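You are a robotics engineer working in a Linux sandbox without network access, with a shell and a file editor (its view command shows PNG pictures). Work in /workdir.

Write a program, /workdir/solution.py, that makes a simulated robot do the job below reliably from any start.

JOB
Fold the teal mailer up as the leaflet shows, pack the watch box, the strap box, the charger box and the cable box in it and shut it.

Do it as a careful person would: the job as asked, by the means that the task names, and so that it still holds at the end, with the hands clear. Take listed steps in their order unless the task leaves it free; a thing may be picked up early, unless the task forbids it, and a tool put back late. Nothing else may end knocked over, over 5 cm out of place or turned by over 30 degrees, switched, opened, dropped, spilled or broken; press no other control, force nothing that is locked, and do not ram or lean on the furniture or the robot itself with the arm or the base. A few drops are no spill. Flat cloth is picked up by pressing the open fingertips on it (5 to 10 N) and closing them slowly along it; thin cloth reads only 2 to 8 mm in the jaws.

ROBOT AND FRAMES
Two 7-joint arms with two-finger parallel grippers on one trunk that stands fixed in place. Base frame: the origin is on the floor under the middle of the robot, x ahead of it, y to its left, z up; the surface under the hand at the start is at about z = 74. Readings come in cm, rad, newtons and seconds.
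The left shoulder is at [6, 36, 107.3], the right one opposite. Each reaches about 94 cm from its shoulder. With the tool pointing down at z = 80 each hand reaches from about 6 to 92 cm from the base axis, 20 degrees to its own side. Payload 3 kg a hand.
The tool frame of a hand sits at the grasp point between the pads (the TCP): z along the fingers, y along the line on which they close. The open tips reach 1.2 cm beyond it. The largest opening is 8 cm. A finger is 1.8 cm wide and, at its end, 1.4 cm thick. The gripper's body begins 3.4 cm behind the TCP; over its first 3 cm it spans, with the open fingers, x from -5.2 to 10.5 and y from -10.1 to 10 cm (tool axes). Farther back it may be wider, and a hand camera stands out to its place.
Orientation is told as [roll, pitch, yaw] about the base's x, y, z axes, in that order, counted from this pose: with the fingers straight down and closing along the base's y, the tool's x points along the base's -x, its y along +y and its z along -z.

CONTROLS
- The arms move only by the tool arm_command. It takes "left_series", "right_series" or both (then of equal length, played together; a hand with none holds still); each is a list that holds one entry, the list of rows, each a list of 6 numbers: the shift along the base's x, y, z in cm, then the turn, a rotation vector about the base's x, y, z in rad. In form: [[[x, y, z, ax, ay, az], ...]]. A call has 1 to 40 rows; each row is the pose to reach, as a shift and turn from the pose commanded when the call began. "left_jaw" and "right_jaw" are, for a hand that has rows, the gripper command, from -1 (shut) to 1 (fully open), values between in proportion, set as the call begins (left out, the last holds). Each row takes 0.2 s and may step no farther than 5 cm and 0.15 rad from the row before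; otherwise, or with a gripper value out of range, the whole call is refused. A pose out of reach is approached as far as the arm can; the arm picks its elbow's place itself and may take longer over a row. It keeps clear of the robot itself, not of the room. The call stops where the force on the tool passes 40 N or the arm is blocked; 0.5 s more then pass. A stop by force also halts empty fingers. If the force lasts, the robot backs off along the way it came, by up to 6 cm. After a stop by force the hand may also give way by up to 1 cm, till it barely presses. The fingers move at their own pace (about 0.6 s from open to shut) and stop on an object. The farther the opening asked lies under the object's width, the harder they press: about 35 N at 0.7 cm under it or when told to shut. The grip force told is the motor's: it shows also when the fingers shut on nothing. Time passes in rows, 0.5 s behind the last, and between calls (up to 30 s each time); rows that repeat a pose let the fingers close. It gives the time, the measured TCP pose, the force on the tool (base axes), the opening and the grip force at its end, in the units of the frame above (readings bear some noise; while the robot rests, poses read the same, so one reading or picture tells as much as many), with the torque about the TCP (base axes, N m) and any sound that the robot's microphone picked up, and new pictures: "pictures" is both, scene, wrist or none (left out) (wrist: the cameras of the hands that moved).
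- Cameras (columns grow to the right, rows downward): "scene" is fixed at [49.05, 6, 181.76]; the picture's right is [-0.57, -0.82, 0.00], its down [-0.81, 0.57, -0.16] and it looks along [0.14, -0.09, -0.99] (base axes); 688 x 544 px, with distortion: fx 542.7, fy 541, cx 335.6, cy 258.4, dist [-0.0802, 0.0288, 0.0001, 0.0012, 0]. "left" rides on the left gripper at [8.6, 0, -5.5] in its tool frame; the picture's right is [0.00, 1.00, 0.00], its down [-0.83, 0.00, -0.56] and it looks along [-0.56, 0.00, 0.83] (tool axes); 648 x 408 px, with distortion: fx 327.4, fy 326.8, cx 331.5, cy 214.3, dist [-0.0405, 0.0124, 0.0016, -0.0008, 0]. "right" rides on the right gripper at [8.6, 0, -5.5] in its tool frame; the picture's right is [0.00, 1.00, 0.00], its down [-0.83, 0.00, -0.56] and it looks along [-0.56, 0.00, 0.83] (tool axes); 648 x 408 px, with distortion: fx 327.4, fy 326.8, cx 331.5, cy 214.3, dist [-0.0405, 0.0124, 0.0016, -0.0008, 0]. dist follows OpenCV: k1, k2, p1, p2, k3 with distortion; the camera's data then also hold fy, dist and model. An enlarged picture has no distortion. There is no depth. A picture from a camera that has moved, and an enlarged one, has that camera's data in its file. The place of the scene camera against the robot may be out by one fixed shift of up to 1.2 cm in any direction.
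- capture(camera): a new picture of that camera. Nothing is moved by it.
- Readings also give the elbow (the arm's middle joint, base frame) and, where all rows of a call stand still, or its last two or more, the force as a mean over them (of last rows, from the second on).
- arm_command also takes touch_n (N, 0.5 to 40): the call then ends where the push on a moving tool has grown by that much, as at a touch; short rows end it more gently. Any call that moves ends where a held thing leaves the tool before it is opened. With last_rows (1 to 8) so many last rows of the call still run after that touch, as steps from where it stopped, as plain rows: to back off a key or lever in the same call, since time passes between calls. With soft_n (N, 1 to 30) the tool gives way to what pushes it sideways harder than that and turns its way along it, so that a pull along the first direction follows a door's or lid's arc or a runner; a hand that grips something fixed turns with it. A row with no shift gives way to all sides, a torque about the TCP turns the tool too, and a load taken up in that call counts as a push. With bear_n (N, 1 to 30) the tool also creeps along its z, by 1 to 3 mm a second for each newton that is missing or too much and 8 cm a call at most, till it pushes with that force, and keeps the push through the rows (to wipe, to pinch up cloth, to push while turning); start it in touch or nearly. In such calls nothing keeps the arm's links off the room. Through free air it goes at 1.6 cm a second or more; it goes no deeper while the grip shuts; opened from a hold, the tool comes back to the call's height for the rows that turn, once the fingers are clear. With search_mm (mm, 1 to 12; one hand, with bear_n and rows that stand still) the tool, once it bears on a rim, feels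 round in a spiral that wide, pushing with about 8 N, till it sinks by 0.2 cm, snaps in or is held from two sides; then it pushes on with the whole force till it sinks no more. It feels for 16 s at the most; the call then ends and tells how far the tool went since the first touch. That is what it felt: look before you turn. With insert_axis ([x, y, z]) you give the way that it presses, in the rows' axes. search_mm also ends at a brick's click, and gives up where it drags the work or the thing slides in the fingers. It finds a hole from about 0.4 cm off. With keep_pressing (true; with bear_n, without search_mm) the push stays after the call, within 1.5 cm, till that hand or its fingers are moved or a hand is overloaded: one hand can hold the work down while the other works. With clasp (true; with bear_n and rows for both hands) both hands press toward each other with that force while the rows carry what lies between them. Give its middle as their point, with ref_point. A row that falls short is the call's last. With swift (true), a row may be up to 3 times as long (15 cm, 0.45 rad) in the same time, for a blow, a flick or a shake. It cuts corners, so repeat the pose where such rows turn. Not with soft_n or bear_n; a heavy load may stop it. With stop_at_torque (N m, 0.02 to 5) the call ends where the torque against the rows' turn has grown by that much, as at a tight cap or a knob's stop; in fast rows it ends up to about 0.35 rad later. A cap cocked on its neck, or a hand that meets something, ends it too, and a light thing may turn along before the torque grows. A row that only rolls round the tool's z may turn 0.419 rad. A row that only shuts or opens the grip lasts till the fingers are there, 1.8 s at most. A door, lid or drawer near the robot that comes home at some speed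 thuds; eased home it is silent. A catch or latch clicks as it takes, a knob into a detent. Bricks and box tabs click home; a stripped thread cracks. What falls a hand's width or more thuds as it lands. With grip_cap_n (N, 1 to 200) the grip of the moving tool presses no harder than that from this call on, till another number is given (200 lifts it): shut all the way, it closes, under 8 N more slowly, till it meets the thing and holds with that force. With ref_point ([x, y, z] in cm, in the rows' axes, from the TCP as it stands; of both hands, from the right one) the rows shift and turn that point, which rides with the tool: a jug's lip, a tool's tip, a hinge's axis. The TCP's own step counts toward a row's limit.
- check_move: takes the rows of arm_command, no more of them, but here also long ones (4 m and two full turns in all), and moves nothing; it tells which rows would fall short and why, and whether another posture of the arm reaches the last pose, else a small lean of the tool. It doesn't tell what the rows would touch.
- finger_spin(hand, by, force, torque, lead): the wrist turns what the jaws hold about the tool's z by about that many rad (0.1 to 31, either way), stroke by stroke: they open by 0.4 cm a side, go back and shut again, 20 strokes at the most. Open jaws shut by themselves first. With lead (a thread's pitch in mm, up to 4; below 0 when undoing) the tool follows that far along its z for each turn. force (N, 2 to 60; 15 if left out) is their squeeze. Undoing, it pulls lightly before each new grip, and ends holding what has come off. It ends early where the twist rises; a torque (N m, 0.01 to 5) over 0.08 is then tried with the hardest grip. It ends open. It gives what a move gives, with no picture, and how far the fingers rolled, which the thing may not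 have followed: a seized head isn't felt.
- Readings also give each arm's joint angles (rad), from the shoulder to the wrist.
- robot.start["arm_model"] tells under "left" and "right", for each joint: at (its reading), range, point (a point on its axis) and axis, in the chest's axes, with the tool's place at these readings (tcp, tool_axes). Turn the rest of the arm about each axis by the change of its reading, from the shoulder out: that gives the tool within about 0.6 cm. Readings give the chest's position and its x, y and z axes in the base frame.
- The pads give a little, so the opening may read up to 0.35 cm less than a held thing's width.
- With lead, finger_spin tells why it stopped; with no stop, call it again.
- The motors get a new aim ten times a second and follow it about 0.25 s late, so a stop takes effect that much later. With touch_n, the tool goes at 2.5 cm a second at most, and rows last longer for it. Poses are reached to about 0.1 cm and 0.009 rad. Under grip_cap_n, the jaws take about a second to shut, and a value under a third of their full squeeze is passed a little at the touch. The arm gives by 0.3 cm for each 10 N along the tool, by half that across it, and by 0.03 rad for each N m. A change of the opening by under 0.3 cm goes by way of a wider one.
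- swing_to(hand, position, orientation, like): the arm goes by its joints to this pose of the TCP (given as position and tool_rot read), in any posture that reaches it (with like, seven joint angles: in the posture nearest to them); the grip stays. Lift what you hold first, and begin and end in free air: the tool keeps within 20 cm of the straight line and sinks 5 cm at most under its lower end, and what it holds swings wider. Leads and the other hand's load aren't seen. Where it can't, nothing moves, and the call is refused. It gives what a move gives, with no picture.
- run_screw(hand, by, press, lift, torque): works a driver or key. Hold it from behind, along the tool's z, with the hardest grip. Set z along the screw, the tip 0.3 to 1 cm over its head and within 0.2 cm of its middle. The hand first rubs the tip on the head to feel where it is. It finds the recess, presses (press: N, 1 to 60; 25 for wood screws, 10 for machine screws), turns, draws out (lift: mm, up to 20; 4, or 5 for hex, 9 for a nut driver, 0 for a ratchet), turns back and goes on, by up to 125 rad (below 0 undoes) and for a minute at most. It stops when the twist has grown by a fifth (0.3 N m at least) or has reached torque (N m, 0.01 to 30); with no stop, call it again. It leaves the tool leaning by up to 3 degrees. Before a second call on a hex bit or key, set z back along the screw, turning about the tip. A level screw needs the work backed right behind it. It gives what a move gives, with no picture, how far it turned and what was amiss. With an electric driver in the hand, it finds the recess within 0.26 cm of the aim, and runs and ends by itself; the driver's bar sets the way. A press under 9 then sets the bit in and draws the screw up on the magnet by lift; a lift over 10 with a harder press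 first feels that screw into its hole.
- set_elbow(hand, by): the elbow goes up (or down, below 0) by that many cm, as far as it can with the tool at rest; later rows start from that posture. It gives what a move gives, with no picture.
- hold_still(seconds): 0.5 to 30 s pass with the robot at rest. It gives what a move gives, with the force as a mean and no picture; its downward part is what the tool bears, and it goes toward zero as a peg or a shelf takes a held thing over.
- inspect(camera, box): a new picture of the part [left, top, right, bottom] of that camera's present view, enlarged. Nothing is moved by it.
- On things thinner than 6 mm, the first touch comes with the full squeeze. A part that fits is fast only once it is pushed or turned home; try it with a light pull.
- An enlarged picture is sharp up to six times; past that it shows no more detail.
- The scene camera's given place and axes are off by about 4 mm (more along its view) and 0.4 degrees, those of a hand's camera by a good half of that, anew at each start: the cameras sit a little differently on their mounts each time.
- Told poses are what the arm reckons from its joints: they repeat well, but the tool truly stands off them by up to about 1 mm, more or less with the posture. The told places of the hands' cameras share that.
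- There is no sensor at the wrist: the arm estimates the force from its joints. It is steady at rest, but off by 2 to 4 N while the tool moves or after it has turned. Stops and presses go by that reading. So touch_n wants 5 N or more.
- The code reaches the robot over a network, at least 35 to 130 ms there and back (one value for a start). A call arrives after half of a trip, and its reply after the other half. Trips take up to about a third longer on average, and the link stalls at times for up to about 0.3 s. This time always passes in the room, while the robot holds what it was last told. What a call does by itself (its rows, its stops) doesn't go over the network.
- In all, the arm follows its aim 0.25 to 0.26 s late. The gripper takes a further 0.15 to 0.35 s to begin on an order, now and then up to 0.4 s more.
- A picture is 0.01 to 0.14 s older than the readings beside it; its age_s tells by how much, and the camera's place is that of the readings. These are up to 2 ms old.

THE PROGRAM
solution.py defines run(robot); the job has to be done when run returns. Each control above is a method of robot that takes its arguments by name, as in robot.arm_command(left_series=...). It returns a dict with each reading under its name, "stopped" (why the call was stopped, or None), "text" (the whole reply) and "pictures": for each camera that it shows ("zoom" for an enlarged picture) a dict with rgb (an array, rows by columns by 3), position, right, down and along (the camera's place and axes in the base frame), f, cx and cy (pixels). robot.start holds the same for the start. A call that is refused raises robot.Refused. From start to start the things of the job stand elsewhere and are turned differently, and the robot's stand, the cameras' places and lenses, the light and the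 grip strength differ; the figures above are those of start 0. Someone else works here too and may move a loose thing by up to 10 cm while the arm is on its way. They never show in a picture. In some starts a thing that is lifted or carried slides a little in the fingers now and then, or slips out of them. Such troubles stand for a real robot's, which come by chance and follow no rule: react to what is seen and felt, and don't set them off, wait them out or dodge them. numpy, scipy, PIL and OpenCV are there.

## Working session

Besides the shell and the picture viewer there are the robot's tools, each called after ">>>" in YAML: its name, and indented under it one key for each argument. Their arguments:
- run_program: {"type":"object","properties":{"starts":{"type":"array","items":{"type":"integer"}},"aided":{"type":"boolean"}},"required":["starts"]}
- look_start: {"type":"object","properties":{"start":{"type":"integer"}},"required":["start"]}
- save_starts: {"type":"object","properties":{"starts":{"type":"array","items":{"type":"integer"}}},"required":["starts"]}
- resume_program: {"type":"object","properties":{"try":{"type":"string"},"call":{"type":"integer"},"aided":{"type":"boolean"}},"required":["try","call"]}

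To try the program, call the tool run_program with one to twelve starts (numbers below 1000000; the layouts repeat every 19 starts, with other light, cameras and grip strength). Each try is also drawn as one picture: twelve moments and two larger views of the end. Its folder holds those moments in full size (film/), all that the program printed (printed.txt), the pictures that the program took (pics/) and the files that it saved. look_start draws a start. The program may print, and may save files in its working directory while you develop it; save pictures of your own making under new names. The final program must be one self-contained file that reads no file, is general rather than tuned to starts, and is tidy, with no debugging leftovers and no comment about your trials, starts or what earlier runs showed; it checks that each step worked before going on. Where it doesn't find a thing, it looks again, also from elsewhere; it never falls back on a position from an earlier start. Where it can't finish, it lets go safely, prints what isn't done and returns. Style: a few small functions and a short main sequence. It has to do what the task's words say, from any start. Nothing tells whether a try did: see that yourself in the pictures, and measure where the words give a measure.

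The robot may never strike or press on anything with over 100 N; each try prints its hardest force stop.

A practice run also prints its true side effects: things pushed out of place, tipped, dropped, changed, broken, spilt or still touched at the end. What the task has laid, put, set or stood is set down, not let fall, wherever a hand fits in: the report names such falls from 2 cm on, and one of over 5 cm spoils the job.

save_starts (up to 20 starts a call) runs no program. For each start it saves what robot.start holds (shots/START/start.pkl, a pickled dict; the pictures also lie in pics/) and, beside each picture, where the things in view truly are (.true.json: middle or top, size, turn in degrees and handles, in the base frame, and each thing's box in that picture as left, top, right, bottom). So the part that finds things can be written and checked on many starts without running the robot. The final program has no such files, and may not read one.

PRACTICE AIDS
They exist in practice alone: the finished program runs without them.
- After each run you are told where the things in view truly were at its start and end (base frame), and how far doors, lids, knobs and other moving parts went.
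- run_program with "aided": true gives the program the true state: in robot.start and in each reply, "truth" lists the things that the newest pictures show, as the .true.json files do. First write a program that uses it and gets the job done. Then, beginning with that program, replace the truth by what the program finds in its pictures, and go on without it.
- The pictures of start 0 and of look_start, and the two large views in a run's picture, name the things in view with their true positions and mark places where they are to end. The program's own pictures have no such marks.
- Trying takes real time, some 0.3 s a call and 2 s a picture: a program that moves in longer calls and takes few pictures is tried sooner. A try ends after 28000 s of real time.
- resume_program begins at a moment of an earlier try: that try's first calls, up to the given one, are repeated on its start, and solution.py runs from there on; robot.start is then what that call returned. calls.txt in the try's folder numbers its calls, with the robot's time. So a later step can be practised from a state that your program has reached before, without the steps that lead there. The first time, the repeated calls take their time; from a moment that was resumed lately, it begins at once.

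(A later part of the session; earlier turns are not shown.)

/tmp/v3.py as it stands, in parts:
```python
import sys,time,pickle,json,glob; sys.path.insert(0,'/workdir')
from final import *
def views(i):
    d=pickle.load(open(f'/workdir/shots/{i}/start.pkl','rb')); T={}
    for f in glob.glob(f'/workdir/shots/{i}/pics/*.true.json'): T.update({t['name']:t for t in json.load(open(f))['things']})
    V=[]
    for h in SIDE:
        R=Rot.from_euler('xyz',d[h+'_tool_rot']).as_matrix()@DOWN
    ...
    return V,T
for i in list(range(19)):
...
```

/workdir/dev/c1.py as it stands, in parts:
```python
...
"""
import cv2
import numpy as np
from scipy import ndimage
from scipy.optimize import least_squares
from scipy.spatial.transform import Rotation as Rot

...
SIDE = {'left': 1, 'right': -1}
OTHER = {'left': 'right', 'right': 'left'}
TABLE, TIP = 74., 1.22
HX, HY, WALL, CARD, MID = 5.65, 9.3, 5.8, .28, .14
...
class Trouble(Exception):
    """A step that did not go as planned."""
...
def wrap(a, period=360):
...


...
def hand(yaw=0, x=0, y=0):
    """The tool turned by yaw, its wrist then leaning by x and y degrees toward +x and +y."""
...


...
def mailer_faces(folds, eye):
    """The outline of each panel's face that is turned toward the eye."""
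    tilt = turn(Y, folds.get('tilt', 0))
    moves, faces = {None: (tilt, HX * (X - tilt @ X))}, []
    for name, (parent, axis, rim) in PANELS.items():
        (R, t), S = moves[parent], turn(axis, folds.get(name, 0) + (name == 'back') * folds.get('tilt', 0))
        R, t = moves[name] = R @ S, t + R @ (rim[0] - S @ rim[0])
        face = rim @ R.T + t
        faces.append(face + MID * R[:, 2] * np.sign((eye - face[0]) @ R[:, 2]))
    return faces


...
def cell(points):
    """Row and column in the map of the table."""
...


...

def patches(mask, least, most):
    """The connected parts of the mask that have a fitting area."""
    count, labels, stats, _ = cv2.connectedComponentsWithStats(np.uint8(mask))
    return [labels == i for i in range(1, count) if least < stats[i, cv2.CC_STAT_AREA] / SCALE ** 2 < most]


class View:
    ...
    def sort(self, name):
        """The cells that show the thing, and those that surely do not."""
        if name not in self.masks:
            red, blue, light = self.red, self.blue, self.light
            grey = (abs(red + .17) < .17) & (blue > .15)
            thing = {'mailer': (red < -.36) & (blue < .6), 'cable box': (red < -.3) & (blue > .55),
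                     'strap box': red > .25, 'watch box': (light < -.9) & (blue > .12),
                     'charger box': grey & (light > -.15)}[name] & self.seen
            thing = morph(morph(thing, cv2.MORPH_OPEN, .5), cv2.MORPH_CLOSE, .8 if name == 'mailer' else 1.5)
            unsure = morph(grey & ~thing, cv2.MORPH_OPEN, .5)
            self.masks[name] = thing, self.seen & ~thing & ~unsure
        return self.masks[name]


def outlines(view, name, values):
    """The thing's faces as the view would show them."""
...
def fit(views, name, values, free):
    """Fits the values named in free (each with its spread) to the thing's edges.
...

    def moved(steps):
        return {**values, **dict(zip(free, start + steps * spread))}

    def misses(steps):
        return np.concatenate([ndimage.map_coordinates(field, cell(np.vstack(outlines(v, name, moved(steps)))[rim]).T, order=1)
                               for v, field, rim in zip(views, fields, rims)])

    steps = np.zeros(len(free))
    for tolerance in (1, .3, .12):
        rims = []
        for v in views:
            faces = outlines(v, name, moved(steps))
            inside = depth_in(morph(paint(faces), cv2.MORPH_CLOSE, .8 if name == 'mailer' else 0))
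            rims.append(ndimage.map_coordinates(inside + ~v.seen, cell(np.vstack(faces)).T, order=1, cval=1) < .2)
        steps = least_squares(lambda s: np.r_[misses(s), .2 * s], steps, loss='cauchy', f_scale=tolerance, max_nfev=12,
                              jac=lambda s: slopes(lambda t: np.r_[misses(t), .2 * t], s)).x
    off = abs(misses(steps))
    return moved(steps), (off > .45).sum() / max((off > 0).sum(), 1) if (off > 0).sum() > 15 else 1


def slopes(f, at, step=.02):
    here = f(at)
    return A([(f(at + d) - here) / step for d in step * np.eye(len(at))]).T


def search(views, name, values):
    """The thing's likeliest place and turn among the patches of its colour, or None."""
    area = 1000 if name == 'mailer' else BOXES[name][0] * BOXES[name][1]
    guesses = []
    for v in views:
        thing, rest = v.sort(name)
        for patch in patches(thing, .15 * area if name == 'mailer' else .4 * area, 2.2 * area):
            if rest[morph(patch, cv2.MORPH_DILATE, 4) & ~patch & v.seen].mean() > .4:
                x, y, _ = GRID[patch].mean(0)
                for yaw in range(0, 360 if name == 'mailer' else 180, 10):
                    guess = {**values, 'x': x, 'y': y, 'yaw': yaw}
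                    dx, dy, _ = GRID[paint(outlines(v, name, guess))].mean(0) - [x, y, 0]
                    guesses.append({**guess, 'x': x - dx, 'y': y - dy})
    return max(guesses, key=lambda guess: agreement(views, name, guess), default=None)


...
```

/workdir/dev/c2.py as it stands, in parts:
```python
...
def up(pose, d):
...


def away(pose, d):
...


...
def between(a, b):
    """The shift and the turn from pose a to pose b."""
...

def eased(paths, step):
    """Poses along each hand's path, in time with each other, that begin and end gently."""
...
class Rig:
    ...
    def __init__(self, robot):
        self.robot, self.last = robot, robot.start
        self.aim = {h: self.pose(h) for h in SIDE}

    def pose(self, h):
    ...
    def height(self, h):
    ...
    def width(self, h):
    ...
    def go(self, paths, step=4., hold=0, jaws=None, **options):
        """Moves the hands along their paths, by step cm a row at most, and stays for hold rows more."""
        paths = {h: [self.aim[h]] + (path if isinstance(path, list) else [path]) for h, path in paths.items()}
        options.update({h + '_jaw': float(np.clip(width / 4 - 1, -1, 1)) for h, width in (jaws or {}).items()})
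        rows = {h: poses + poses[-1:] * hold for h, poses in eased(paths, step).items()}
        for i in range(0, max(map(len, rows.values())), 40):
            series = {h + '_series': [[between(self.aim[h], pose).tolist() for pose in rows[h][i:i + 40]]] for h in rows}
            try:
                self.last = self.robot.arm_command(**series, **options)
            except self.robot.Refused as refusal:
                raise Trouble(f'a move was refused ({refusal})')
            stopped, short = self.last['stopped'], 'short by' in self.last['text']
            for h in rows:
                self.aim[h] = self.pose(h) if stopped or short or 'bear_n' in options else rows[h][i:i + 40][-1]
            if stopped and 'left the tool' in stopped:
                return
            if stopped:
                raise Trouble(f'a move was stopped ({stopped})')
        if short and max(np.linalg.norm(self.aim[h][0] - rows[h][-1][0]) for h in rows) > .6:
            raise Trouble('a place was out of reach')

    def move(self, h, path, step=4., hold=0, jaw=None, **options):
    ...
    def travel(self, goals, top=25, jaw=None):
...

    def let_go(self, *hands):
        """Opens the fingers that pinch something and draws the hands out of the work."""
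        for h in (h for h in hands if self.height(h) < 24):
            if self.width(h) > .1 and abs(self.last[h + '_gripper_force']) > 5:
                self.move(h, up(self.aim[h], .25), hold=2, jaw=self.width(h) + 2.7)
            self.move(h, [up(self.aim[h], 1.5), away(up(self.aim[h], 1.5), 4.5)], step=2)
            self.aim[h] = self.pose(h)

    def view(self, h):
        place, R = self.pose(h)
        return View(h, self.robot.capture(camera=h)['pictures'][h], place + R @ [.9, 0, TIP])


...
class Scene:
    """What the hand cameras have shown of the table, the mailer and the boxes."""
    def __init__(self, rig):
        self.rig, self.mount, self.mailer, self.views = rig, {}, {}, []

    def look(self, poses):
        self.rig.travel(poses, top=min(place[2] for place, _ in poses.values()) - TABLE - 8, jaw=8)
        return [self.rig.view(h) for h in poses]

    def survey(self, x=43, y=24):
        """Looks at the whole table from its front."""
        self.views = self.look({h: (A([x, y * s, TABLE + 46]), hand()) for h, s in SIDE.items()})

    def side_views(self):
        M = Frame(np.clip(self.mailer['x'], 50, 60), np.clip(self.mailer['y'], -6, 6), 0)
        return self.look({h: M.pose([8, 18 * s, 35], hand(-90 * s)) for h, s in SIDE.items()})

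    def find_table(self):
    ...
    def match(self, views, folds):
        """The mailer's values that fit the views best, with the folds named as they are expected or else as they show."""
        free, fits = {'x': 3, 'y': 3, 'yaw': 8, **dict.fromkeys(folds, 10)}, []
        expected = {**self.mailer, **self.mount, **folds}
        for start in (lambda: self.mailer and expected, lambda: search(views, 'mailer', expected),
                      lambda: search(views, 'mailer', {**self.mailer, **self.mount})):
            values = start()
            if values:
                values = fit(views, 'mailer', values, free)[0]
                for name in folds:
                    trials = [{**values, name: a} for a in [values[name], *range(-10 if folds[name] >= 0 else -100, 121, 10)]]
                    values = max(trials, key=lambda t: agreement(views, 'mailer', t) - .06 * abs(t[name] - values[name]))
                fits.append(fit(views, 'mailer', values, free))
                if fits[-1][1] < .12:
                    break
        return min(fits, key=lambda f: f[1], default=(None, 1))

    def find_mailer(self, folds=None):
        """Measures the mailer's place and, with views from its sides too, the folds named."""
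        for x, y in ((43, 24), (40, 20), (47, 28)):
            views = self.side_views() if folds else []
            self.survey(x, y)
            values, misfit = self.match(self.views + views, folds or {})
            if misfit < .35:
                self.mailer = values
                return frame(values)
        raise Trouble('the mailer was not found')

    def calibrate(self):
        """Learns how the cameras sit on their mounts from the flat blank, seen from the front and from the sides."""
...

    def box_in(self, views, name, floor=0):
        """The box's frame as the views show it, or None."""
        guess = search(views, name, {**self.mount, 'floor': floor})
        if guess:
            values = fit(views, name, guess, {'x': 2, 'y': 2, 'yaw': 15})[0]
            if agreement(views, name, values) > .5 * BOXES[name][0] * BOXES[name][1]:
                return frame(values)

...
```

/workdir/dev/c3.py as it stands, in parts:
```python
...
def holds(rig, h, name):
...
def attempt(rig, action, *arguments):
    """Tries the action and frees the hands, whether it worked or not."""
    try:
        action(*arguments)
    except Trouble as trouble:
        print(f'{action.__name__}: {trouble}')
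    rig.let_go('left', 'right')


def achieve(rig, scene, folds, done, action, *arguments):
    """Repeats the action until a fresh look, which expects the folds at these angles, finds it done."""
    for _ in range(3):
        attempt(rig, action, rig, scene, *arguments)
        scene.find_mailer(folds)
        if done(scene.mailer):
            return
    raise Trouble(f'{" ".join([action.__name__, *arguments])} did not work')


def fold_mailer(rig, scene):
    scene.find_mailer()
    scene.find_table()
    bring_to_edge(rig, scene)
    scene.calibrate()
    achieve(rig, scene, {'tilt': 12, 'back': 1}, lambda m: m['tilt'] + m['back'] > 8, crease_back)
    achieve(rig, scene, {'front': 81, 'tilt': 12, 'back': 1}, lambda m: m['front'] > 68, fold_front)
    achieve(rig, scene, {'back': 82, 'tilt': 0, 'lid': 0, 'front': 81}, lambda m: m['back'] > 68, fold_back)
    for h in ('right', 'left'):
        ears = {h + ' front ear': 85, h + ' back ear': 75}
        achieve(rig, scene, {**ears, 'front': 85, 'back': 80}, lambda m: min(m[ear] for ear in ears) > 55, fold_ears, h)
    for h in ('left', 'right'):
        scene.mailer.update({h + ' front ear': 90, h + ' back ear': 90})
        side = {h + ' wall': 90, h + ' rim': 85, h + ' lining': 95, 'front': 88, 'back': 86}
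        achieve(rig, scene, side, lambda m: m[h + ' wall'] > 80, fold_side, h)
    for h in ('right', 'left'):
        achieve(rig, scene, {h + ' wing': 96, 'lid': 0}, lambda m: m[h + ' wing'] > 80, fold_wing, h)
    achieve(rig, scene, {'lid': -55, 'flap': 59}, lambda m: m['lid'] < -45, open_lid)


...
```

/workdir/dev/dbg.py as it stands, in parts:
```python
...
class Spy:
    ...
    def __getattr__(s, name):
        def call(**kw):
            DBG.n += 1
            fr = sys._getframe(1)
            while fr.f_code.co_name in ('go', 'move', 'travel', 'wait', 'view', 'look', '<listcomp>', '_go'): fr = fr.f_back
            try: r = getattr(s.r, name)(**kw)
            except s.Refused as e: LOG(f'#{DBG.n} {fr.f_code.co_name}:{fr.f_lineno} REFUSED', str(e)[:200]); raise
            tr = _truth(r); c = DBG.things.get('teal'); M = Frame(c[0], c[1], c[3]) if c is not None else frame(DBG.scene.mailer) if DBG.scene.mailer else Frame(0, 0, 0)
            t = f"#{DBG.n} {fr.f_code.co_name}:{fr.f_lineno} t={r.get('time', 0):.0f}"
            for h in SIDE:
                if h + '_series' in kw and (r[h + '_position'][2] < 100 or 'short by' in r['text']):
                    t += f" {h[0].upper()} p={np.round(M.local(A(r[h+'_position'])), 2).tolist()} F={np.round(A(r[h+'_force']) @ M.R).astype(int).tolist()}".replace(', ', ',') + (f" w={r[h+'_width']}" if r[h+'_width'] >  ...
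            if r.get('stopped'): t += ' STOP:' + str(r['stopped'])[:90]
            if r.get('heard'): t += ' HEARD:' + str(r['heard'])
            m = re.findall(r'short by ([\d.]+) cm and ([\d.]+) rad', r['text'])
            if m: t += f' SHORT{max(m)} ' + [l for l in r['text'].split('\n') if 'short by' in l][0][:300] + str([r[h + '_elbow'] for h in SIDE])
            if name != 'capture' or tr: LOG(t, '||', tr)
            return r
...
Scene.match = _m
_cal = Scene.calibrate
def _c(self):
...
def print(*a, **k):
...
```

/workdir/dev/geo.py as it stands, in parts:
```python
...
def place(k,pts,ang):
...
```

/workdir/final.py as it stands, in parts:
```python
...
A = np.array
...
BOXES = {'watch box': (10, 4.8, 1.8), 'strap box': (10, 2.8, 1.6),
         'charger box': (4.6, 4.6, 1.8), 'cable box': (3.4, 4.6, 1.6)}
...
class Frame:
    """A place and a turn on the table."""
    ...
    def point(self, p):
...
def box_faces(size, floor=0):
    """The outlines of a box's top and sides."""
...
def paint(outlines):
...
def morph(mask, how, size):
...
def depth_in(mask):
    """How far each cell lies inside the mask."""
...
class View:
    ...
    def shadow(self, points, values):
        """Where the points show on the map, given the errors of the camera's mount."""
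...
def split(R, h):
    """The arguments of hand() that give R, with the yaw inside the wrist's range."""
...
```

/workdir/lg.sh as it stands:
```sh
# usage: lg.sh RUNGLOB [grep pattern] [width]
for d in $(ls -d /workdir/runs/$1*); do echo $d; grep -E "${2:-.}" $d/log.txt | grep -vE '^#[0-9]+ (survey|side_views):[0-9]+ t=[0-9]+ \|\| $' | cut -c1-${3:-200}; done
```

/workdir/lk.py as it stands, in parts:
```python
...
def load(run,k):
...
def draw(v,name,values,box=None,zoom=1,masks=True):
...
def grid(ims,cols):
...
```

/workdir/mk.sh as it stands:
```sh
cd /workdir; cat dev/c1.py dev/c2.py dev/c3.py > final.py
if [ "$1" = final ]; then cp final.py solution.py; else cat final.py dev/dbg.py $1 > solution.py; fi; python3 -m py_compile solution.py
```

```bash
cd /workdir; sh lg.sh 055 '@@|elbow|SHORT' 200 | grep -v '^#.*resume' | head -30
cat > /tmp/a.py <<'E'
import sys; sys.path.insert(0,'/workdir')
from lk import *
import final
np.set_printoptions(precision=2,suppress=True,linewidth=200)
exec(open('/tmp/v3.py').read().split('for i in list')[0])
R={}
for i in list(range(19))+list(range(100,120)):
    V,T=views(i)
    for n in BOXES:
        if n not in T: continue
        b=T[n]; M=Frame(*b['centre'][:2],b['yaw']+90*(n=='cable box'))
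        for v in V:
            f=[v.shadow(M.point(q),{}) for q in box_faces(BOXES[n])]
            top,al=paint(f[:1]),paint(f)
            if not al.any() or not v.seen[morph(al,cv2.MORPH_DILATE,2)].all(): continue
            for k,m in (('top',depth_in(top)>.35),('side',(depth_in(al)>.35)&(depth_in(~top)>.35)),('ring',(depth_in(~al)>.45)&(depth_in(~al)<.8))):
                if m.sum()>8: R.setdefault((n,k),[]).append([np.median(c[m]) for c in (v.red,v.blue,v.light)])
for k,r in sorted(R.items()): print(k,len(r),*[np.percentile(A(r)[:,j],[2,15,50,85,98]) for j in range(3)])
E
python3 /tmp/a.py
```

```text
/workdir/runs/055_start0
@@ start t=0.0 l e=[20,34,137] q=[0.1,0.2,0.1,2.1,-0.0,0.9,0.2] r e=[9,-35,140] q=[0.1,-0.2,0.1,2.5,0.0,0.8,0.2]
@@ eye t=3.6 l e=[-3,37,139] q=[0.2,-0.5,0.1,2.3,0.1,1.4,0.3] r e=[-3,-37,139] q=[0.2,-0.5,0.1,2.3,0.1,1.4,0.3]
@@ drag t=9.2 l e=[26,35,133] q=[-0.1,0.4,0.5,2.5,-0.2,0.1,-0.9] r e=[23,-40,135] q=[-0.5,0.4,0.7,2.6,-0.0,0.1,-1.3]
@@ eye t=14.9 l e=[-4,18,133] q=[-0.8,-0.8,0.8,2.2,0.5,1.6,-0.2] r e=[-2,-13,129] q=[-1.0,-1.0,0.8,2.2,0.7,1.7,-0.4]
@@ side t=19.7 l e=[14,25,137] q=[-1.6,-0.3,1.9,1.9,0.3,1.2,-1.3] r e=[11,-22,136] q=[-1.4,-0.5,1.4,2.0,0.5,1.2,-1.7]
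@@ eye t=24.1 l e=[4,51,136] q=[-2.0,0.7,2.5,2.3,-0.4,1.5,0.7] r e=[-1,-12,128] q=[-1.0,-1.1,0.8,2.2,0.7,1.7,-0.4]
@@ hold t=28.5 l e=[4,51,136] q=[-2.0,0.7,2.5,2.3,-0.4,1.5,0.7] r e=[20,-9,118] q=[-1.8,-1.1,2.0,1.7,1.3,1.5,-0.2]
@@ elbow t=30.2 l e=[4,51,136] q=[-2.0,0.7,2.5,2.3,-0.4,1.5,0.7] r e=[26,-20,127] q=[-2.3,-0.7,2.7,1.8,0.6,1.1,0.0]
@@ elbow-6 t=31.8 l e=[4,51,136] q=[-2.0,0.7,2.5,2.3,-0.4,1.5,0.7] r e=[22,-11,122] q=[-1.9,-1.0,2.2,1.8,1.1,1.4,-0.2]
@@ eye t=36.2 l e=[4,51,136] q=[-2.0,0.7,2.5,2.2,-0.4,1.5,0.7] r e=[-4,-17,132] q=[-0.8,-0.9,0.8,2.2,0.6,1.6,-0.2]
@@ drag t=41.9 l e=[17,19,133] q=[-1.9,-0.5,2.5,2.4,1.3,0.4,-2.0] r e=[18,-19,133] q=[-1.8,-0.5,2.2,2.5,1.4,0.6,-2.3]
@@ swing t=46.2 l e=[-4,33,138] q=[-0.0,-0.6,0.3,2.3,0.1,1.4,0.2] r e=[18,-19,133] q=[-1.8,-0.5,2.2,2.5,1.4,0.6,-2.3]
@@ swing t=50.3 l e=[-4,33,138] q=[-0.0,-0.6,0.3,2.3,0.1,1.4,0.2] r e=[-4,-33,138] q=[-0.0,-0.6,0.3,2.3,0.1,1.4,0.2]
@@ drag t=55.9 l e=[26,36,133] q=[-0.2,0.4,0.6,2.5,-0.5,0.1,-0.7] r e=[24,-42,134] q=[-0.6,0.4,0.7,2.6,-0.3,0.1,-1.1]
@@ eye2 t=61.4 l e=[8,45,139] q=[-2.1,0.4,2.3,2.1,-0.2,1.5,0.4] r e=[8,-43,139] q=[-2.2,0.3,2.4,2.1,-0.2,1.5,0.3]
@@ side t=66.0 l e=[15,28,138] q=[-1.8,-0.1,2.2,1.9,0.1,1.2,-1.2] r e=[14,-35,139] q=[-1.9,0.0,2.1,2.0,-0.0,1.1,-1.3]
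@@ eye2 t=70.2 l e=[8,45,139] q=[-2.1,0.4,2.3,2.1,-0.2,1.5,0.3] r e=[7,-43,139] q=[-2.2,0.3,2.4,2.1,-0.2,1.5,0.3]
@@ hold t=74.3 l e=[8,44,139] q=[-2.1,0.4,2.3,2.1,-0.2,1.5,0.3] r e=[24,-16,126] q=[-2.1,-0.8,2.5,1.8,0.8,1.2,-0.1]
@@ END real 135s {'teal': [60.5, 3.0, 74.1, 0.0, 0.0], 'watch': [68.0, 39.3, 74.9, 104.0, 0.0], 'strap': [69.9, 27.1, 74.8, 104.0, 0.0], 'charger': [76.2, -34.9, 74.9, -120.0, 0.0], 'cable': [55.4, -3
('cable box', 'ring') 31 [-0.02 -0.01 -0.    0.    0.01] [-0.01  0.    0.03  0.08  0.09] [-0.44 -0.32 -0.12 -0.05  0.06]
('cable box', 'side') 17 [-0.73 -0.59 -0.46 -0.27 -0.19] [0.38 0.52 0.66 0.76 0.83] [-1.52 -1.44 -1.34 -1.16 -0.84]
('cable box', 'top') 31 [-0.8  -0.75 -0.7  -0.65 -0.58] [0.76 0.8  0.84 0.87 0.91] [-0.57 -0.53 -0.36 -0.29 -0.19]
('charger box', 'ring') 26 [-0.01 -0.01 -0.    0.    0.01] [-0.01 -0.    0.03  0.05  0.07] [-0.41 -0.31 -0.12 -0.07  0.02]
('charger box', 'side') 15 [-0.08 -0.06 -0.04 -0.02 -0.01] [0.04 0.06 0.11 0.13 0.17] [-0.76 -0.63 -0.57 -0.4  -0.25]
('charger box', 'top') 26 [-0.21 -0.18 -0.16 -0.15 -0.14] [0.25 0.27 0.28 0.32 0.33] [0.04 0.27 0.39 0.45 0.5 ]
('strap box', 'ring') 28 [-0.    0.01  0.01  0.02  0.04] [-0.03 -0.01  0.01  0.03  0.04] [-0.4  -0.34 -0.22 -0.12 -0.04]
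('strap box', 'side') 17 [0.31 0.53 0.65 0.68 0.72] [-1.05 -1.   -0.81 -0.59 -0.2 ] [-1.47 -1.32 -1.22 -0.95 -0.59]
('strap box', 'top') 28 [0.45 0.48 0.52 0.55 0.57] [-0.72 -0.63 -0.58 -0.51 -0.42] [-0.5  -0.43 -0.35 -0.22 -0.14]
('watch box', 'ring') 31 [-0.01 -0.    0.01  0.01  0.02] [-0.02 -0.01  0.01  0.04  0.06] [-0.48 -0.4  -0.26 -0.15 -0.1 ]
('watch box', 'side') 22 [-0.04 -0.03  0.03  0.06  0.07] [-0.09 -0.06 -0.01  0.08  0.1 ] [-2.4  -2.27 -2.08 -2.01 -1.9 ]
('watch box', 'top') 31 [-0.19 -0.18 -0.17 -0.16 -0.15] [0.3  0.32 0.34 0.35 0.36] [-1.65 -1.58 -1.5  -1.33 -1.22]
```

```bash
cd /workdir
python3 - <<'E'
s=open('dev/c1.py').read()
s=s.replace('''"""
import cv2''','''"""
from contextlib import suppress

import cv2''')
s=s.replace('''            thing = {'mailer': (red < -.36) & (blue < .6), 'cable box': (red < -.3) & (blue > .55),
                     'strap box': red > .25, 'watch box': (light < -.9) & (blue > .12),
''','''            black = morph(grey & (light < -1) | (abs(red) < .2) & (light < -1.7), cv2.MORPH_DILATE, 1) & (light < -.9)
            thing = {'mailer': (red < -.36) & (blue < .6), 'cable box': (red < -.3) & (blue > .48),
                     'strap box': red > .25, 'watch box': black,
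''')
open('dev/c1.py','w').write(s)
s=open('dev/c2.py').read()
s=s.replace('''        self.robot, self.last = robot, robot.start
''','''        self.robot, self.last, self.busy = robot, robot.start, 'left'
''')
s=s.replace('''        rows = {h: poses + poses[-1:] * hold for h, poses in eased(paths, step).items()}
''','''        rows = {h: poses + poses[-1:] * hold for h, poses in eased(paths, step).items()}
        self.busy = list(rows)[-1]
''')
a=s.index("    def let_go(self"); b=s.index("    def view(self")
s=s[:a]+'''    def let_go(self):
        """Draws the hands up out of the work: first the one that moved last, while the other still holds."""
        for h in [self.busy, OTHER[self.busy]] * 2:
            with suppress(Trouble):
                if self.height(h) < 22:
                    if self.width(h) > .1 and abs(self.last[h + '_gripper_force']) > 5:
                        self.move(h, up(self.aim[h], .25), hold=2, jaw=self.width(h) + 2.7)
                    free = away(up(self.aim[h], 1.5), 4.5)
                    self.move(h, [up(self.aim[h], 1.5), free, up(free, TABLE + 27 - free[0][2])], step=3)
                    self.aim[h] = self.pose(h)

    def straighten(self, h):
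        """Brings the elbow, which wanders inward as the hand turns, back behind its shoulder."""
        if np.abs(A(self.last[h + '_joint angles'])[[0, 2]]).max() > .5:
            with suppress(self.robot.Refused):
                self.last = self.robot.swing_to(hand=h, position=self.aim[h][0].tolist(), orientation=[0, 0, 0], like=[0, -.5, 0, 2.3, 0, 1.4, 0])
                self.aim[h] = self.pose(h)

'''+s[b:]
s=s.replace('''        self.rig, self.mount, self.mailer, self.views = rig, {}, {}, []

    def look(self, poses):
        self.rig.travel(poses, top=min(place[2] for place, _ in poses.values()) - TABLE - 8, jaw=8)
        return [self.rig.view(h) for h in poses]
''','''        self.rig, self.mailer, self.views = rig, {}, []
        self.mount = {(h, i): 0 for h in SIDE for i in range(6)}
''')
s=s.replace('''        self.views = self.look({h: (A([x, y * s, TABLE + 46]), hand()) for h, s in SIDE.items()})
''','''        goals = {h: (A([x, y * s, TABLE + 46]), hand()) for h, s in SIDE.items()}
        goals = {h: goal for h, goal in goals.items() if np.abs(between(self.rig.aim[h], goal)).max() > .2}
        if goals:
            self.rig.travel(goals, top=35, jaw=8)
        for h in SIDE:
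            self.rig.straighten(h)
        self.views = [self.rig.view(h) for h in SIDE]
''')
s=s.replace('''        return self.look({h: M.pose([8, 18 * s, 35], hand(-90 * s)) for h, s in SIDE.items()})
''','''        self.rig.travel({h: M.pose([8, 18 * s, 35], hand(-90 * s)) for h, s in SIDE.items()}, top=30, jaw=8)
        return [self.rig.view(h) for h in SIDE]
''')
s=s.replace('''        free, fits = {'x': 3, 'y': 3, 'yaw': 8, **dict.fromkeys(folds, 10)}, []
''','''        free, fits = {'x': 3, 'y': 3, 'yaw': 8, **dict.fromkeys(folds, 10)}, []
        if not folds and 'back' not in self.mailer:  # the flat blank also shows how the cameras sit on their mounts
            free.update(dict.fromkeys(self.mount, .15))
''')
a=s.index("    def find_mailer("); b=s.index("    def box_in(")
s=s[:a]+'''    def find_mailer(self, folds=None, sides=False):
        """Measures the mailer's place and the folds named, from the front and, if asked, from its sides too."""
        for x, y in ((43, 24), (40, 20), (47, 28)):
            views = self.side_views() if sides else []
            self.survey(x, y)
            values, misfit = self.match(self.views + views, folds or {})
            if misfit < .35:
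                self.mailer, self.mount = values, {k: values[k] for k in self.mount}
                return
        raise Trouble('the mailer was not found')

'''+s[b:]
open('dev/c2.py','w').write(s)
s=open('dev/c3.py').read()
s=s.replace("rig.let_go('left', 'right')","rig.let_go()")
s=s.replace("    scene.calibrate()\n","    scene.find_mailer(sides=True)\n")
s=s.replace("        scene.find_mailer(folds)\n","        scene.find_mailer(folds, sides=bool(folds))\n")
open('dev/c3.py','w').write(s)
s=open('dev/dbg.py').read()
a=s.index("_cal = Scene.calibrate"); b=s.index("_ft = ")
s=s[:a]+s[b:]
s=s.replace("'go', 'move', 'travel', 'wait', 'view', 'look', '<listcomp>', '_go'","'go', 'move', 'travel', 'wait', 'view', '<listcomp>'")
s=s.replace("            if r.get('stopped'):","            if fr.f_code.co_name in ('hold_down', 'take_front') or name == 'swing_to': t += ' e=' + ','.join(f\"{r[h + '_elbow'][1]:.0f}\" for h in SIDE)\n            if r.get('stopped'):")
open('dev/dbg.py','w').write(s)
E
sh mk.sh; python3 /tmp/v3.py | cut -c1-150
cat > lg.sh <<'E'
# usage: lg.sh RUNGLOB [grep pattern] [width]
for d in $(ls -d /workdir/runs/$1*); do echo $d; grep -E "${2:-.}" $d/log.txt | grep -vE '^#[0-9]+ (survey|side_views|let_go|straighten):[0-9]+ t=[0-9]+ (e=[-0-9,]+ )?\|\| $' | cut -c1-${3:-200}; done
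E
```

```text
0 0.8s d=(0.06,0.18,0.1) m=0.00 | wa -0.2,-0.3,1 | st -0.1,-0.1,0 | ch none[76.2, -34.9] | ca -0.1,0.1,0  1.2s
1 0.7s d=(0.19,0.16,0.2) m=0.00 | wa -0.1,0.1,0 | st -0.1,0.1,0 | ch -0.0,0.1,0 | ca 0.1,0.2,1  1.3s
2 0.6s d=(0.14,0.17,0.8) m=0.00 | wa -0.9,-0.3,1 | st -0.4,-0.3,0 | ch -0.6,-0.2,4 | ca 0.0,-0.1,-1  1.2s
3 0.6s d=(0.45,0.26,-0.3) m=0.00 | wa 0.0,0.1,-0 | st 0.2,0.1,0 | ch -0.2,-0.1,-0 | ca -0.1,-0.4,1  1.1s
4 0.6s d=(0.35,0.00,0.4) m=0.00 | wa 0.3,-0.0,-1 | st 0.4,-0.2,-1 | ch 0.1,0.0,-1 | ca 0.1,-0.0,-2  1.2s
5 0.6s d=(-0.18,0.26,0.2) m=0.00 | wa -0.3,-0.0,0 | st 0.2,-0.0,0 | ch -0.7,0.4,1 | ca -0.4,0.2,1  1.2s
6 0.6s d=(0.06,0.12,0.2) m=0.00 | wa -0.0,0.1,-0 | st 0.0,0.1,-0 | ch -0.2,-0.0,-0 | ca -0.2,0.0,-1  1.1s
7 0.7s d=(0.20,0.02,0.0) m=0.00 | wa -0.5,-0.4,-0 | st -0.3,-0.2,-0 | ch 0.2,0.0,-1 | ca 0.3,-0.1,1  1.1s
8 0.6s d=(0.19,-0.06,-0.0) m=0.00 | wa -0.0,-0.1,-1 | st 0.1,-0.1,-0 | ch 0.0,-0.4,1 | ca 0.1,-0.4,1  1.1s
9 0.6s d=(0.37,0.25,0.1) m=0.00 | wa 0.2,-0.1,0 | st 0.3,0.1,-1 | ch -0.4,0.2,1 | ca -0.0,0.1,1  1.1s
10 0.6s d=(0.16,-0.02,-0.4) m=0.00 | wa -0.2,-0.1,1 | st 0.3,-0.3,-0 | ch -0.3,-0.3,-0 | ca -0.4,-0.3,0  1.2s
11 0.6s d=(0.10,0.09,0.4) m=0.00 | wa -0.6,-0.0,-1 | st 0.0,-0.0,1 | ch 0.2,-0.2,0 | ca 0.2,-0.1,-1  1.1s
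12 0.6s d=(0.26,0.41,0.7) m=0.00 | wa 0.0,-0.2,2 | st -0.2,-0.1,0 | ch -0.0,0.5,-1 | ca 0.1,0.3,4  1.2s
13 0.7s d=(0.28,0.13,0.1) m=0.00 | wa 0.1,0.1,0 | st 0.4,0.2,1 | ch -0.0,0.1,-1 | ca 0.3,-0.2,5  1.3s
14 0.8s d=(0.31,0.31,0.2) m=0.00 | wa -0.6,-0.1,1 | st -0.4,0.1,-1 | ch 0.2,-0.1,-0 | ca 0.2,-0.0,1  1.5s
15 1.7s d=(-3.82,313.19,45.0) m=1.00 | wa -0.5,0.1,-0 | st none[72.4, 37.3] | ch -0.1,-0.2,1 | ca 0.0,-0.1,-2  2.1s
16 0.6s d=(0.38,0.22,-0.0) m=0.00 | wa 0.3,0.2,-1 | st none[51.9, 32.4] | ch -0.1,0.0,0 | ca -0.1,0.0,-3  0.9s
17 0.6s d=(0.22,-0.04,0.4) m=0.00 | wa 0.2,-0.0,1 | st 0.3,-0.1,0 | ch -0.4,-0.2,2 | ca -0.3,-0.3,1  1.1s
18 0.8s d=(0.07,-0.03,0.7) m=0.00 | wa -0.5,-0.3,-1 | st -0.4,-0.4,-1 | ch 0.1,-0.0,-1 | ca 0.3,-0.3,-1  1.4s
```

```bash
cd /workdir; python3 - <<'E'
s=open('dev/c1.py').read()
s=s.replace("from scipy.optimize import least_squares\n","")
a=s.index("    def moved(steps):"); b=s.index("def search(")
s=s[:a]+'''    def moved(steps):
        return {**values, **dict(zip(free, start + steps * spread))}

    def misses(steps):
        return np.concatenate([sample(field, np.vstack(outlines(v, name, moved(steps)))[rim]) for v, field, rim in zip(views, fields, rims)])

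    steps, unit = np.zeros(len(free)), np.eye(len(free))
    for tolerance in (1.5, .7, .3, .15):
        rims = []
        for v in views:
            faces = outlines(v, name, moved(steps))
            inside = depth_in(morph(paint(faces), cv2.MORPH_CLOSE, .8 if name == 'mailer' else 0))
            rims.append(sample(inside + ~v.seen, np.vstack(faces), 1) < .2)
        for _ in range(3):
            off = misses(steps)
            slopes = A([misses(steps + d) - off for d in .01 * unit]) / .01
            weighted = slopes / (1 + (off / tolerance) ** 2)
            change = np.linalg.solve(weighted @ slopes.T + .25 * unit, weighted @ off + .25 * steps)
            steps -= change / max(1, abs(change).max())
    off = abs(misses(steps))
    return moved(steps), (off > .45).sum() / (off > 0).sum() if (off > 0).sum() > 15 else 1


'''+s[b:]
s=s.replace('''def patches(''','''def sample(field, points, outside=0):
    return ndimage.map_coordinates(field, cell(points).T, order=1, cval=outside)


def patches(''')
s=s.replace('''    """The outline of each panel's face that is turned toward the eye."""''','''    """The outline of each panel, with its thickness, as the eye sees it."""''')
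s=s.replace('''        faces.append(face + MID * R[:, 2] * np.sign((eye - face[0]) @ R[:, 2]))
''','''        outward = np.cross(np.roll(face, -1, 0) - face, R[:, 2])
        outward *= np.sign(outward[0] @ (face[0] - face.mean(0)))
        hidden = -np.sign(((eye - face) * outward).sum(1, keepdims=True))
        faces.append(face + MID * R[:, 2] * np.sign((eye - face[0]) @ R[:, 2]) * hidden)
''')
open('dev/c1.py','w').write(s)
E
sh mk.sh; cat > /tmp/v4.py <<'E'
import sys; sys.path.insert(0,'/workdir')
from lk import *
import time
np.set_printoptions(precision=2,suppress=True,linewidth=200)
exec(open('/tmp/v3.py').read().split('for i in list')[0])
E=[];F=[];res=[]
for i in list(range(19))+list(range(100,120)):
    V,T=views(i); S=Scene(None); v,m=S.match(V,{}); t=T['teal mailer']
    if not v or m>.3: print(i,'bad'); continue
    err=lambda v:[v['x']-t['centre'][0],v['y']-t['centre'][1],wrap(v['yaw']-t['yaw']-90)]
    E.append(err(v)+[v[k] for k in S.mount]); F.append(err(fit(V,'mailer',{**v,**S.mount},dict(x=3,y=3,yaw=8))[0]))
print(np.mean(E,0),np.std(E,0),np.mean(F,0),np.std(F,0),sep='\n')
for run,k in (('053',4),('054_start9',12),('054_start0',8)):
    d=load(run,k); S=Scene(None); t0=time.time(); v,m=S.match(d['V'],{}); c=d['truth']['teal']; print(run,A([v['x']-c[0],v['y']-c[1],wrap(v['yaw']-c[3])]),m,A([v[k] for k in S.mount]),time.time()-t0)
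E
python3 /tmp/v4.py
```

```text
15 bad
113 bad
117 bad
[ 0.05  0.01  0.13  0.06  0.03  0.01 -0.04  0.05 -0.03 -0.01  0.03 -0.02 -0.04  0.02  0.03]
[0.15 0.15 0.3  0.07 0.09 0.16 0.07 0.11 0.07 0.08 0.1  0.13 0.09 0.08 0.07]
[-0.04 -0.08  0.16]
[0.14 0.2  0.35]
053 [0.05 0.11 0.21] 0.0 [ 0.25 -0.16  0.2   0.12  0.13 -0.08  0.04  0.07  0.04 -0.09  0.03 -0.31] 2.7853586673736572
054_start9 [-0.2  -0.01  0.05] 0.0 [ 0.03 -0.11 -0.38  0.02 -0.04  0.29 -0.21 -0.08 -0.09 -0.17 -0.05  0.32] 2.7804901599884033
054_start0 [-0.08  0.05 -0.5 ] 0.0 [ 0.09 -0.04 -0.15 -0.05  0.03  0.1  -0.05 -0.02  0.29 -0.12 -0.03  0.14] 2.785477876663208
```

>>> run_program:
  starts: [13,17,10]
  aided: true

```text
start 13: the program ran to its end; ended at 269 s after 104 calls; force stops 2, the hardest at 44 N; side effects: none; picture: runs/056_start13/film.png
truly, at the start (base frame, cm): teal mailer middle [60.5, -2.0, 74.1], turned -90.0 degrees; watch box middle [64.2, 32.9, 74.9], turned 147.0 degrees; teal mailer inside top [60.9, -2.0, 74.3], turned -90.0 degrees; strap box middle [76.7, 32.1, 74.8], turned 120.0 degrees; charger box middle [56.8, -39.5, 74.9], turned 136.0 degrees; cable box middle [77.9, -34.1, 74.8], turned -60.0 degrees; teal mailer left front ear middle [52.1, 9.5, 74.1], turned to -0.0 degrees (shut 90.0, open 0.0); teal mailer left inner wall middle [60.5, 16.7, 74.1], turned to 0.0 degrees (shut 90.0, open 0.0); teal mailer left wall top middle [60.5, 13.5, 74.1], turned to 0.0 degrees (shut 90.0, open 0.0); teal mailer left outer wall middle [60.5, 10.3, 74.1], turned to -0.0 degrees (shut 90.0, open 0.0); teal mailer right inner wall middle [60.5, -20.6, 74.1], turned to 0.0 degrees (shut 90.0, open 0.0); teal mailer right wall top middle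 [60.5, -17.5, 74.1], turned to 0.0 degrees (shut 90.0, open 0.0); teal mailer right front ear middle [52.1, -13.5, 74.1], turned to -0.0 degrees (shut 90.0, open 0.0); teal mailer right outer wall middle [60.5, -14.2, 74.1], turned to -0.0 degrees (shut 90.0, open 0.0); teal mailer front wall middle [52.0, -2.0, 74.1], turned to 0.0 degrees (shut 90.0, open 0.0); teal mailer left back ear middle [68.9, 9.5, 74.1], turned to 0.0 degrees (shut 90.0, open 0.0)
truly, at the end (base frame, cm): teal mailer middle [63.4, -2.2, 74.2], turned -88.0 degrees; watch box middle [64.2, 32.9, 74.9], turned 147.0 degrees; teal mailer inside top [63.8, -2.2, 74.3], turned -88.0 degrees; strap box middle [76.7, 32.1, 74.8], turned 120.0 degrees; charger box middle [56.8, -39.5, 74.9], turned 136.0 degrees; cable box middle [77.9, -34.1, 74.8], turned -60.0 degrees; teal mailer tuck flap middle [79.3, -1.6, 89.2], turned to 4.6 degrees (shut 90.0, open 0.0); teal mailer right lid wing middle [76.9, -12.0, 81.8], turned to -1.5 degrees (shut 90.0, open 0.0); teal mailer lid middle [76.4, -1.7, 81.7], turned to 41.4 degrees (shut 90.0, open 0.0); teal mailer left lid wing middle [76.1, 8.6, 81.8], turned to 0.0 degrees (shut 90.0, open 0.0); teal mailer back wall middle [71.7, -1.9, 75.4], turned to 25.8 degrees (shut 90.0, open 0.0); teal mailer right back ear middle [72.0, -13.4, 75.4], turned to 0.0 degrees (shut 90.0, open 0.0); teal mailer left front ear middle [56.8, 9.0, 76.9], turned to -0.6 degrees (shut 90.0, open 0.0); teal mailer left inner wall middle [62.7, 16.5, 74.1], turned to 0.3 degrees (shut 90.0, open 0.0); teal mailer left wall top middle [62.8, 13.3, 74.2], turned to -0.4 degrees (shut 90.0, open 0.0); teal mailer left outer wall middle [63.0, 10.0, 74.2], turned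 to 0.0 degrees (shut 90.0, open 0.0)
truly, parts that move: teal mailer left front ear turns from 90 (shut) to 0 (open) degrees: -0 at the start, -6.8 to 0.1 on the way, -0.6 at the end; teal mailer left inner wall turns from 90 (shut) to 0 (open) degrees: 0 at the start, 0 to 0.7 on the way, 0.3 at the end; teal mailer left wall top turns from 90 (shut) to 0 (open) degrees: 0 at the start, -0.4 to 1.1 on the way, -0.4 at the end; teal mailer left outer wall turns from 90 (shut) to 0 (open) degrees: -0 at the start, -0.1 to 1.6 on the way, 0 at the end; teal mailer right inner wall turns from 90 (shut) to 0 (open) degrees: 0 at the start, 0 to 0.1 on the way, 0 at the end; teal mailer right wall top turns from 90 (shut) to 0 (open) degrees: 0 at the start, -0.1 to 0 on the way, -0 at the end; teal mailer right front ear turns from 90 (shut) to 0 (open) degrees: -0 at the start, -6.8 to -0 on the way, -0.7 at the end; teal mailer right outer wall turns from 90 (shut) to 0 (open) degrees: -0 at the start, -0 to 1.7 on the way, 0.1 at the end
fold_back: a move was stopped (stopped in row 2 (right hand): the force on the tool passed its limit at 44 N (the readings are from after the stop); the commanded pose is now the measured one)
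fold_back: a move was stopped (stopped in row 20 (left hand): the force on the tool passed its limit at 40 N (the readings are from after the stop); the commanded pose is now the measured one)
fold_back: a place was out of reach
Stopped, as a place was out of reach. Not done: folding the mailer, packing the strap box, packing the cable box, packing the charger box, packing the watch box, shutting the mailer.

start 17: the program ran to its end; ended at 45 s after 43 calls; force stops 0; side effects: none; picture: runs/056_start17/film.png
truly, at the start (base frame, cm): teal mailer middle [72.0, 16.3, 74.1], turned 94.0 degrees; watch box middle [61.5, 36.1, 74.9], turned -91.0 degrees; teal mailer inside top [71.6, 16.2, 74.3], turned 94.0 degrees; strap box middle [50.3, 44.1, 74.8], turned -104.0 degrees; charger box middle [61.1, -7.8, 74.9], turned -109.0 degrees; cable box middle [80.1, -11.4, 74.8], turned 123.0 degrees; teal mailer right lid wing middle [54.2, 25.3, 74.1], turned to 0.0 degrees (shut 90.0, open 0.0); teal mailer tuck flap middle [47.1, 14.4, 74.1], turned to -0.0 degrees (shut 90.0, open 0.0); teal mailer left lid wing middle [55.8, 4.7, 74.1], turned to 0.0 degrees (shut 90.0, open 0.0); teal mailer right back ear middle [62.7, 27.1, 74.1], turned to 0.0 degrees (shut 90.0, open 0.0); teal mailer lid middle [55.1, 15.0, 74.1], turned to -0.0 degrees (shut 90.0, open 0.0); teal mailer left back ear middle [64.4, 4.2, 74.1], turned to 0.0 degrees (shut 90.0, open 0.0); teal mailer left inner wall middle [73.4, -2.3, 74.1], turned to 0.0 degrees (shut 90.0, open 0.0); teal mailer back wall middle [63.4, 15.6, 74.1], turned to -0.0 degrees (shut 90.0, open 0.0); teal mailer left wall top middle [73.1, 0.8, 74.1], turned to 0.0 degrees (shut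 90.0, open 0.0); teal mailer left outer wall middle [72.9, 4.1, 74.1], turned to -0.0 degrees (shut 90.0, open 0.0)
truly, at the end (base frame, cm): teal mailer middle [72.0, 16.3, 74.1], turned 94.0 degrees; watch box middle [61.5, 36.1, 74.9], turned -91.0 degrees; teal mailer inside top [71.6, 16.2, 74.3], turned 94.0 degrees; strap box middle [50.3, 44.1, 74.8], turned -104.0 degrees; charger box middle [61.1, -7.8, 74.9], turned -109.0 degrees; cable box middle [80.1, -11.4, 74.8], turned 123.0 degrees
truly, parts that move: teal mailer right lid wing turns from 90 (shut) to 0 (open) degrees: 0 at the start, 0 to 0 on the way, 0 at the end; teal mailer tuck flap turns from 90 (shut) to 0 (open) degrees: -0 at the start, -0 to -0 on the way, -0 at the end; teal mailer left lid wing turns from 90 (shut) to 0 (open) degrees: 0 at the start, 0 to 0 on the way, 0 at the end; teal mailer right back ear turns from 90 (shut) to 0 (open) degrees: 0 at the start, 0 to 0 on the way, 0 at the end; teal mailer lid turns from 90 (shut) to 0 (open) degrees: -0 at the start, -0 to -0 on the way, -0 at the end; teal mailer left back ear turns from 90 (shut) to 0 (open) degrees: 0 at the start, 0 to 0 on the way, 0 at the end; teal mailer left inner wall turns from 90 (shut) to 0 (open) degrees: 0 at the start, 0 to 0 on the way, 0 at the end; teal mailer back wall turns from 90 (shut) to 0 (open) degrees: -0 at the start, -0 to -0 on the way, -0 at the end
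park: there is no room to put the watch box aside
park: there is no room to put the watch box aside
park: there is no room to put the watch box aside
park: there is no room to put the watch box aside
park: there is no room to put the watch box aside
park: there is no room to put the watch box aside
park: there is no room to put the watch box aside
park: there is no room to put the watch box aside
park: there is no room to put the watch box aside
park: there is no room to put the watch box aside
park: there is no room to put the watch box aside
park: there is no room to put the watch box aside
park: there is no room to put the watch box aside
park: there is no room to put the watch box aside
park: there is no room to put the watch box aside
park: there is no room to put the watch box aside
park: there is no room to put the watch box aside
park: there is no room to put the watch box aside
park: there is no room to put the watch box aside
park: there is no room to put the watch box aside
Stopped, as the blank did not come to the edge of the table. Not done: folding the mailer, packing the strap box, packing the cable box, packing the charger box, packing the watch box, shutting the mailer.

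start 10: the program ran to its end; ended at 299 s after 124 calls; force stops 2, the hardest at 40 N; side effects: none; picture: runs/056_start10/film.png
truly, at the start (base frame, cm): teal mailer middle [60.7, 5.1, 74.1], turned -95.0 degrees; watch box middle [78.6, 26.4, 74.9], turned 131.0 degrees; teal mailer inside top [61.1, 5.1, 74.3], turned -95.0 degrees; strap box middle [53.7, 38.2, 74.8], turned -109.0 degrees; charger box middle [50.7, -26.6, 74.9], turned 164.0 degrees; cable box middle [63.8, -27.5, 74.8], turned -93.0 degrees; teal mailer left front ear middle [53.4, 17.3, 74.1], turned to -0.0 degrees (shut 90.0, open 0.0); teal mailer left inner wall middle [62.4, 23.7, 74.1], turned to 0.0 degrees (shut 90.0, open 0.0); teal mailer left wall top middle [62.1, 20.5, 74.1], turned to 0.0 degrees (shut 90.0, open 0.0); teal mailer left outer wall middle [61.8, 17.3, 74.1], turned to -0.0 degrees (shut 90.0, open 0.0); teal mailer right inner wall middle [58.9, -13.5, 74.1], turned to 0.0 degrees (shut 90.0, open 0.0); teal mailer right wall top middle [59.2, -10.3, 74.1], turned to 0.0 degrees (shut 90.0, open 0.0); teal mailer right outer wall middle [59.5, -7.1, 74.1], turned to -0.0 degrees (shut 90.0, open 0.0); teal mailer right front ear middle [51.2, -5.5, 74.1], turned to -0.0 degrees (shut 90.0, open 0.0); teal mailer front wall middle [52.2, 5.9, 74.1], turned to 0.0 degrees (shut 90.0, open 0.0); teal mailer left back ear middle [70.1, 15.8, 74.1], turned to 0.0 degrees (shut 90.0, open 0.0)
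truly, at the end (base frame, cm): teal mailer middle [66.5, -1.5, 74.1], turned -85.0 degrees; watch box middle [78.6, 26.4, 74.9], turned 131.0 degrees; teal mailer inside top [66.9, -1.5, 74.3], turned -85.0 degrees; strap box middle [53.7, 38.2, 74.8], turned -109.0 degrees; charger box middle [71.0, -30.9, 74.9], turned 173.0 degrees; cable box middle [67.3, -27.5, 74.8], turned -144.0 degrees
truly, parts that move: teal mailer left front ear turns from 90 (shut) to 0 (open) degrees: -0 at the start, -7 to 0.1 on the way, -0.6 at the end; teal mailer left inner wall turns from 90 (shut) to 0 (open) degrees: 0 at the start, 0 to 0.9 on the way, 0.6 at the end; teal mailer left wall top turns from 90 (shut) to 0 (open) degrees: 0 at the start, -0.8 to 1.1 on the way, 1.1 at the end; teal mailer left outer wall turns from 90 (shut) to 0 (open) degrees: -0 at the start, -0.1 to 1.8 on the way, -0 at the end; teal mailer right inner wall turns from 90 (shut) to 0 (open) degrees: 0 at the start, 0 to 0.1 on the way, 0.1 at the end; teal mailer right wall top turns from 90 (shut) to 0 (open) degrees: 0 at the start, -0.1 to 0 on the way, -0.1 at the end; teal mailer right outer wall turns from 90 (shut) to 0 (open) degrees: -0 at the start, -0 to 1.8 on the way, 0 at the end; teal mailer right front ear turns from 90 (shut) to 0 (open) degrees: -0 at the start, -7 to -0 on the way, -0.7 at the end
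fold_back: a move was stopped (stopped in row 19 (left hand): the force on the tool passed its limit at 40 N (the readings are from after the stop); the commanded pose is now the measured one)
fold_back: a move was stopped (stopped in row 22 (left hand): the force on the tool passed its limit at 40 N (the readings are from after the stop); the commanded pose is now the measured one)
Stopped, as fold_back did not work. Not done: folding the mailer, packing the strap box, packing the cable box, packing the charger box, packing the watch box, shutting the mailer.
```

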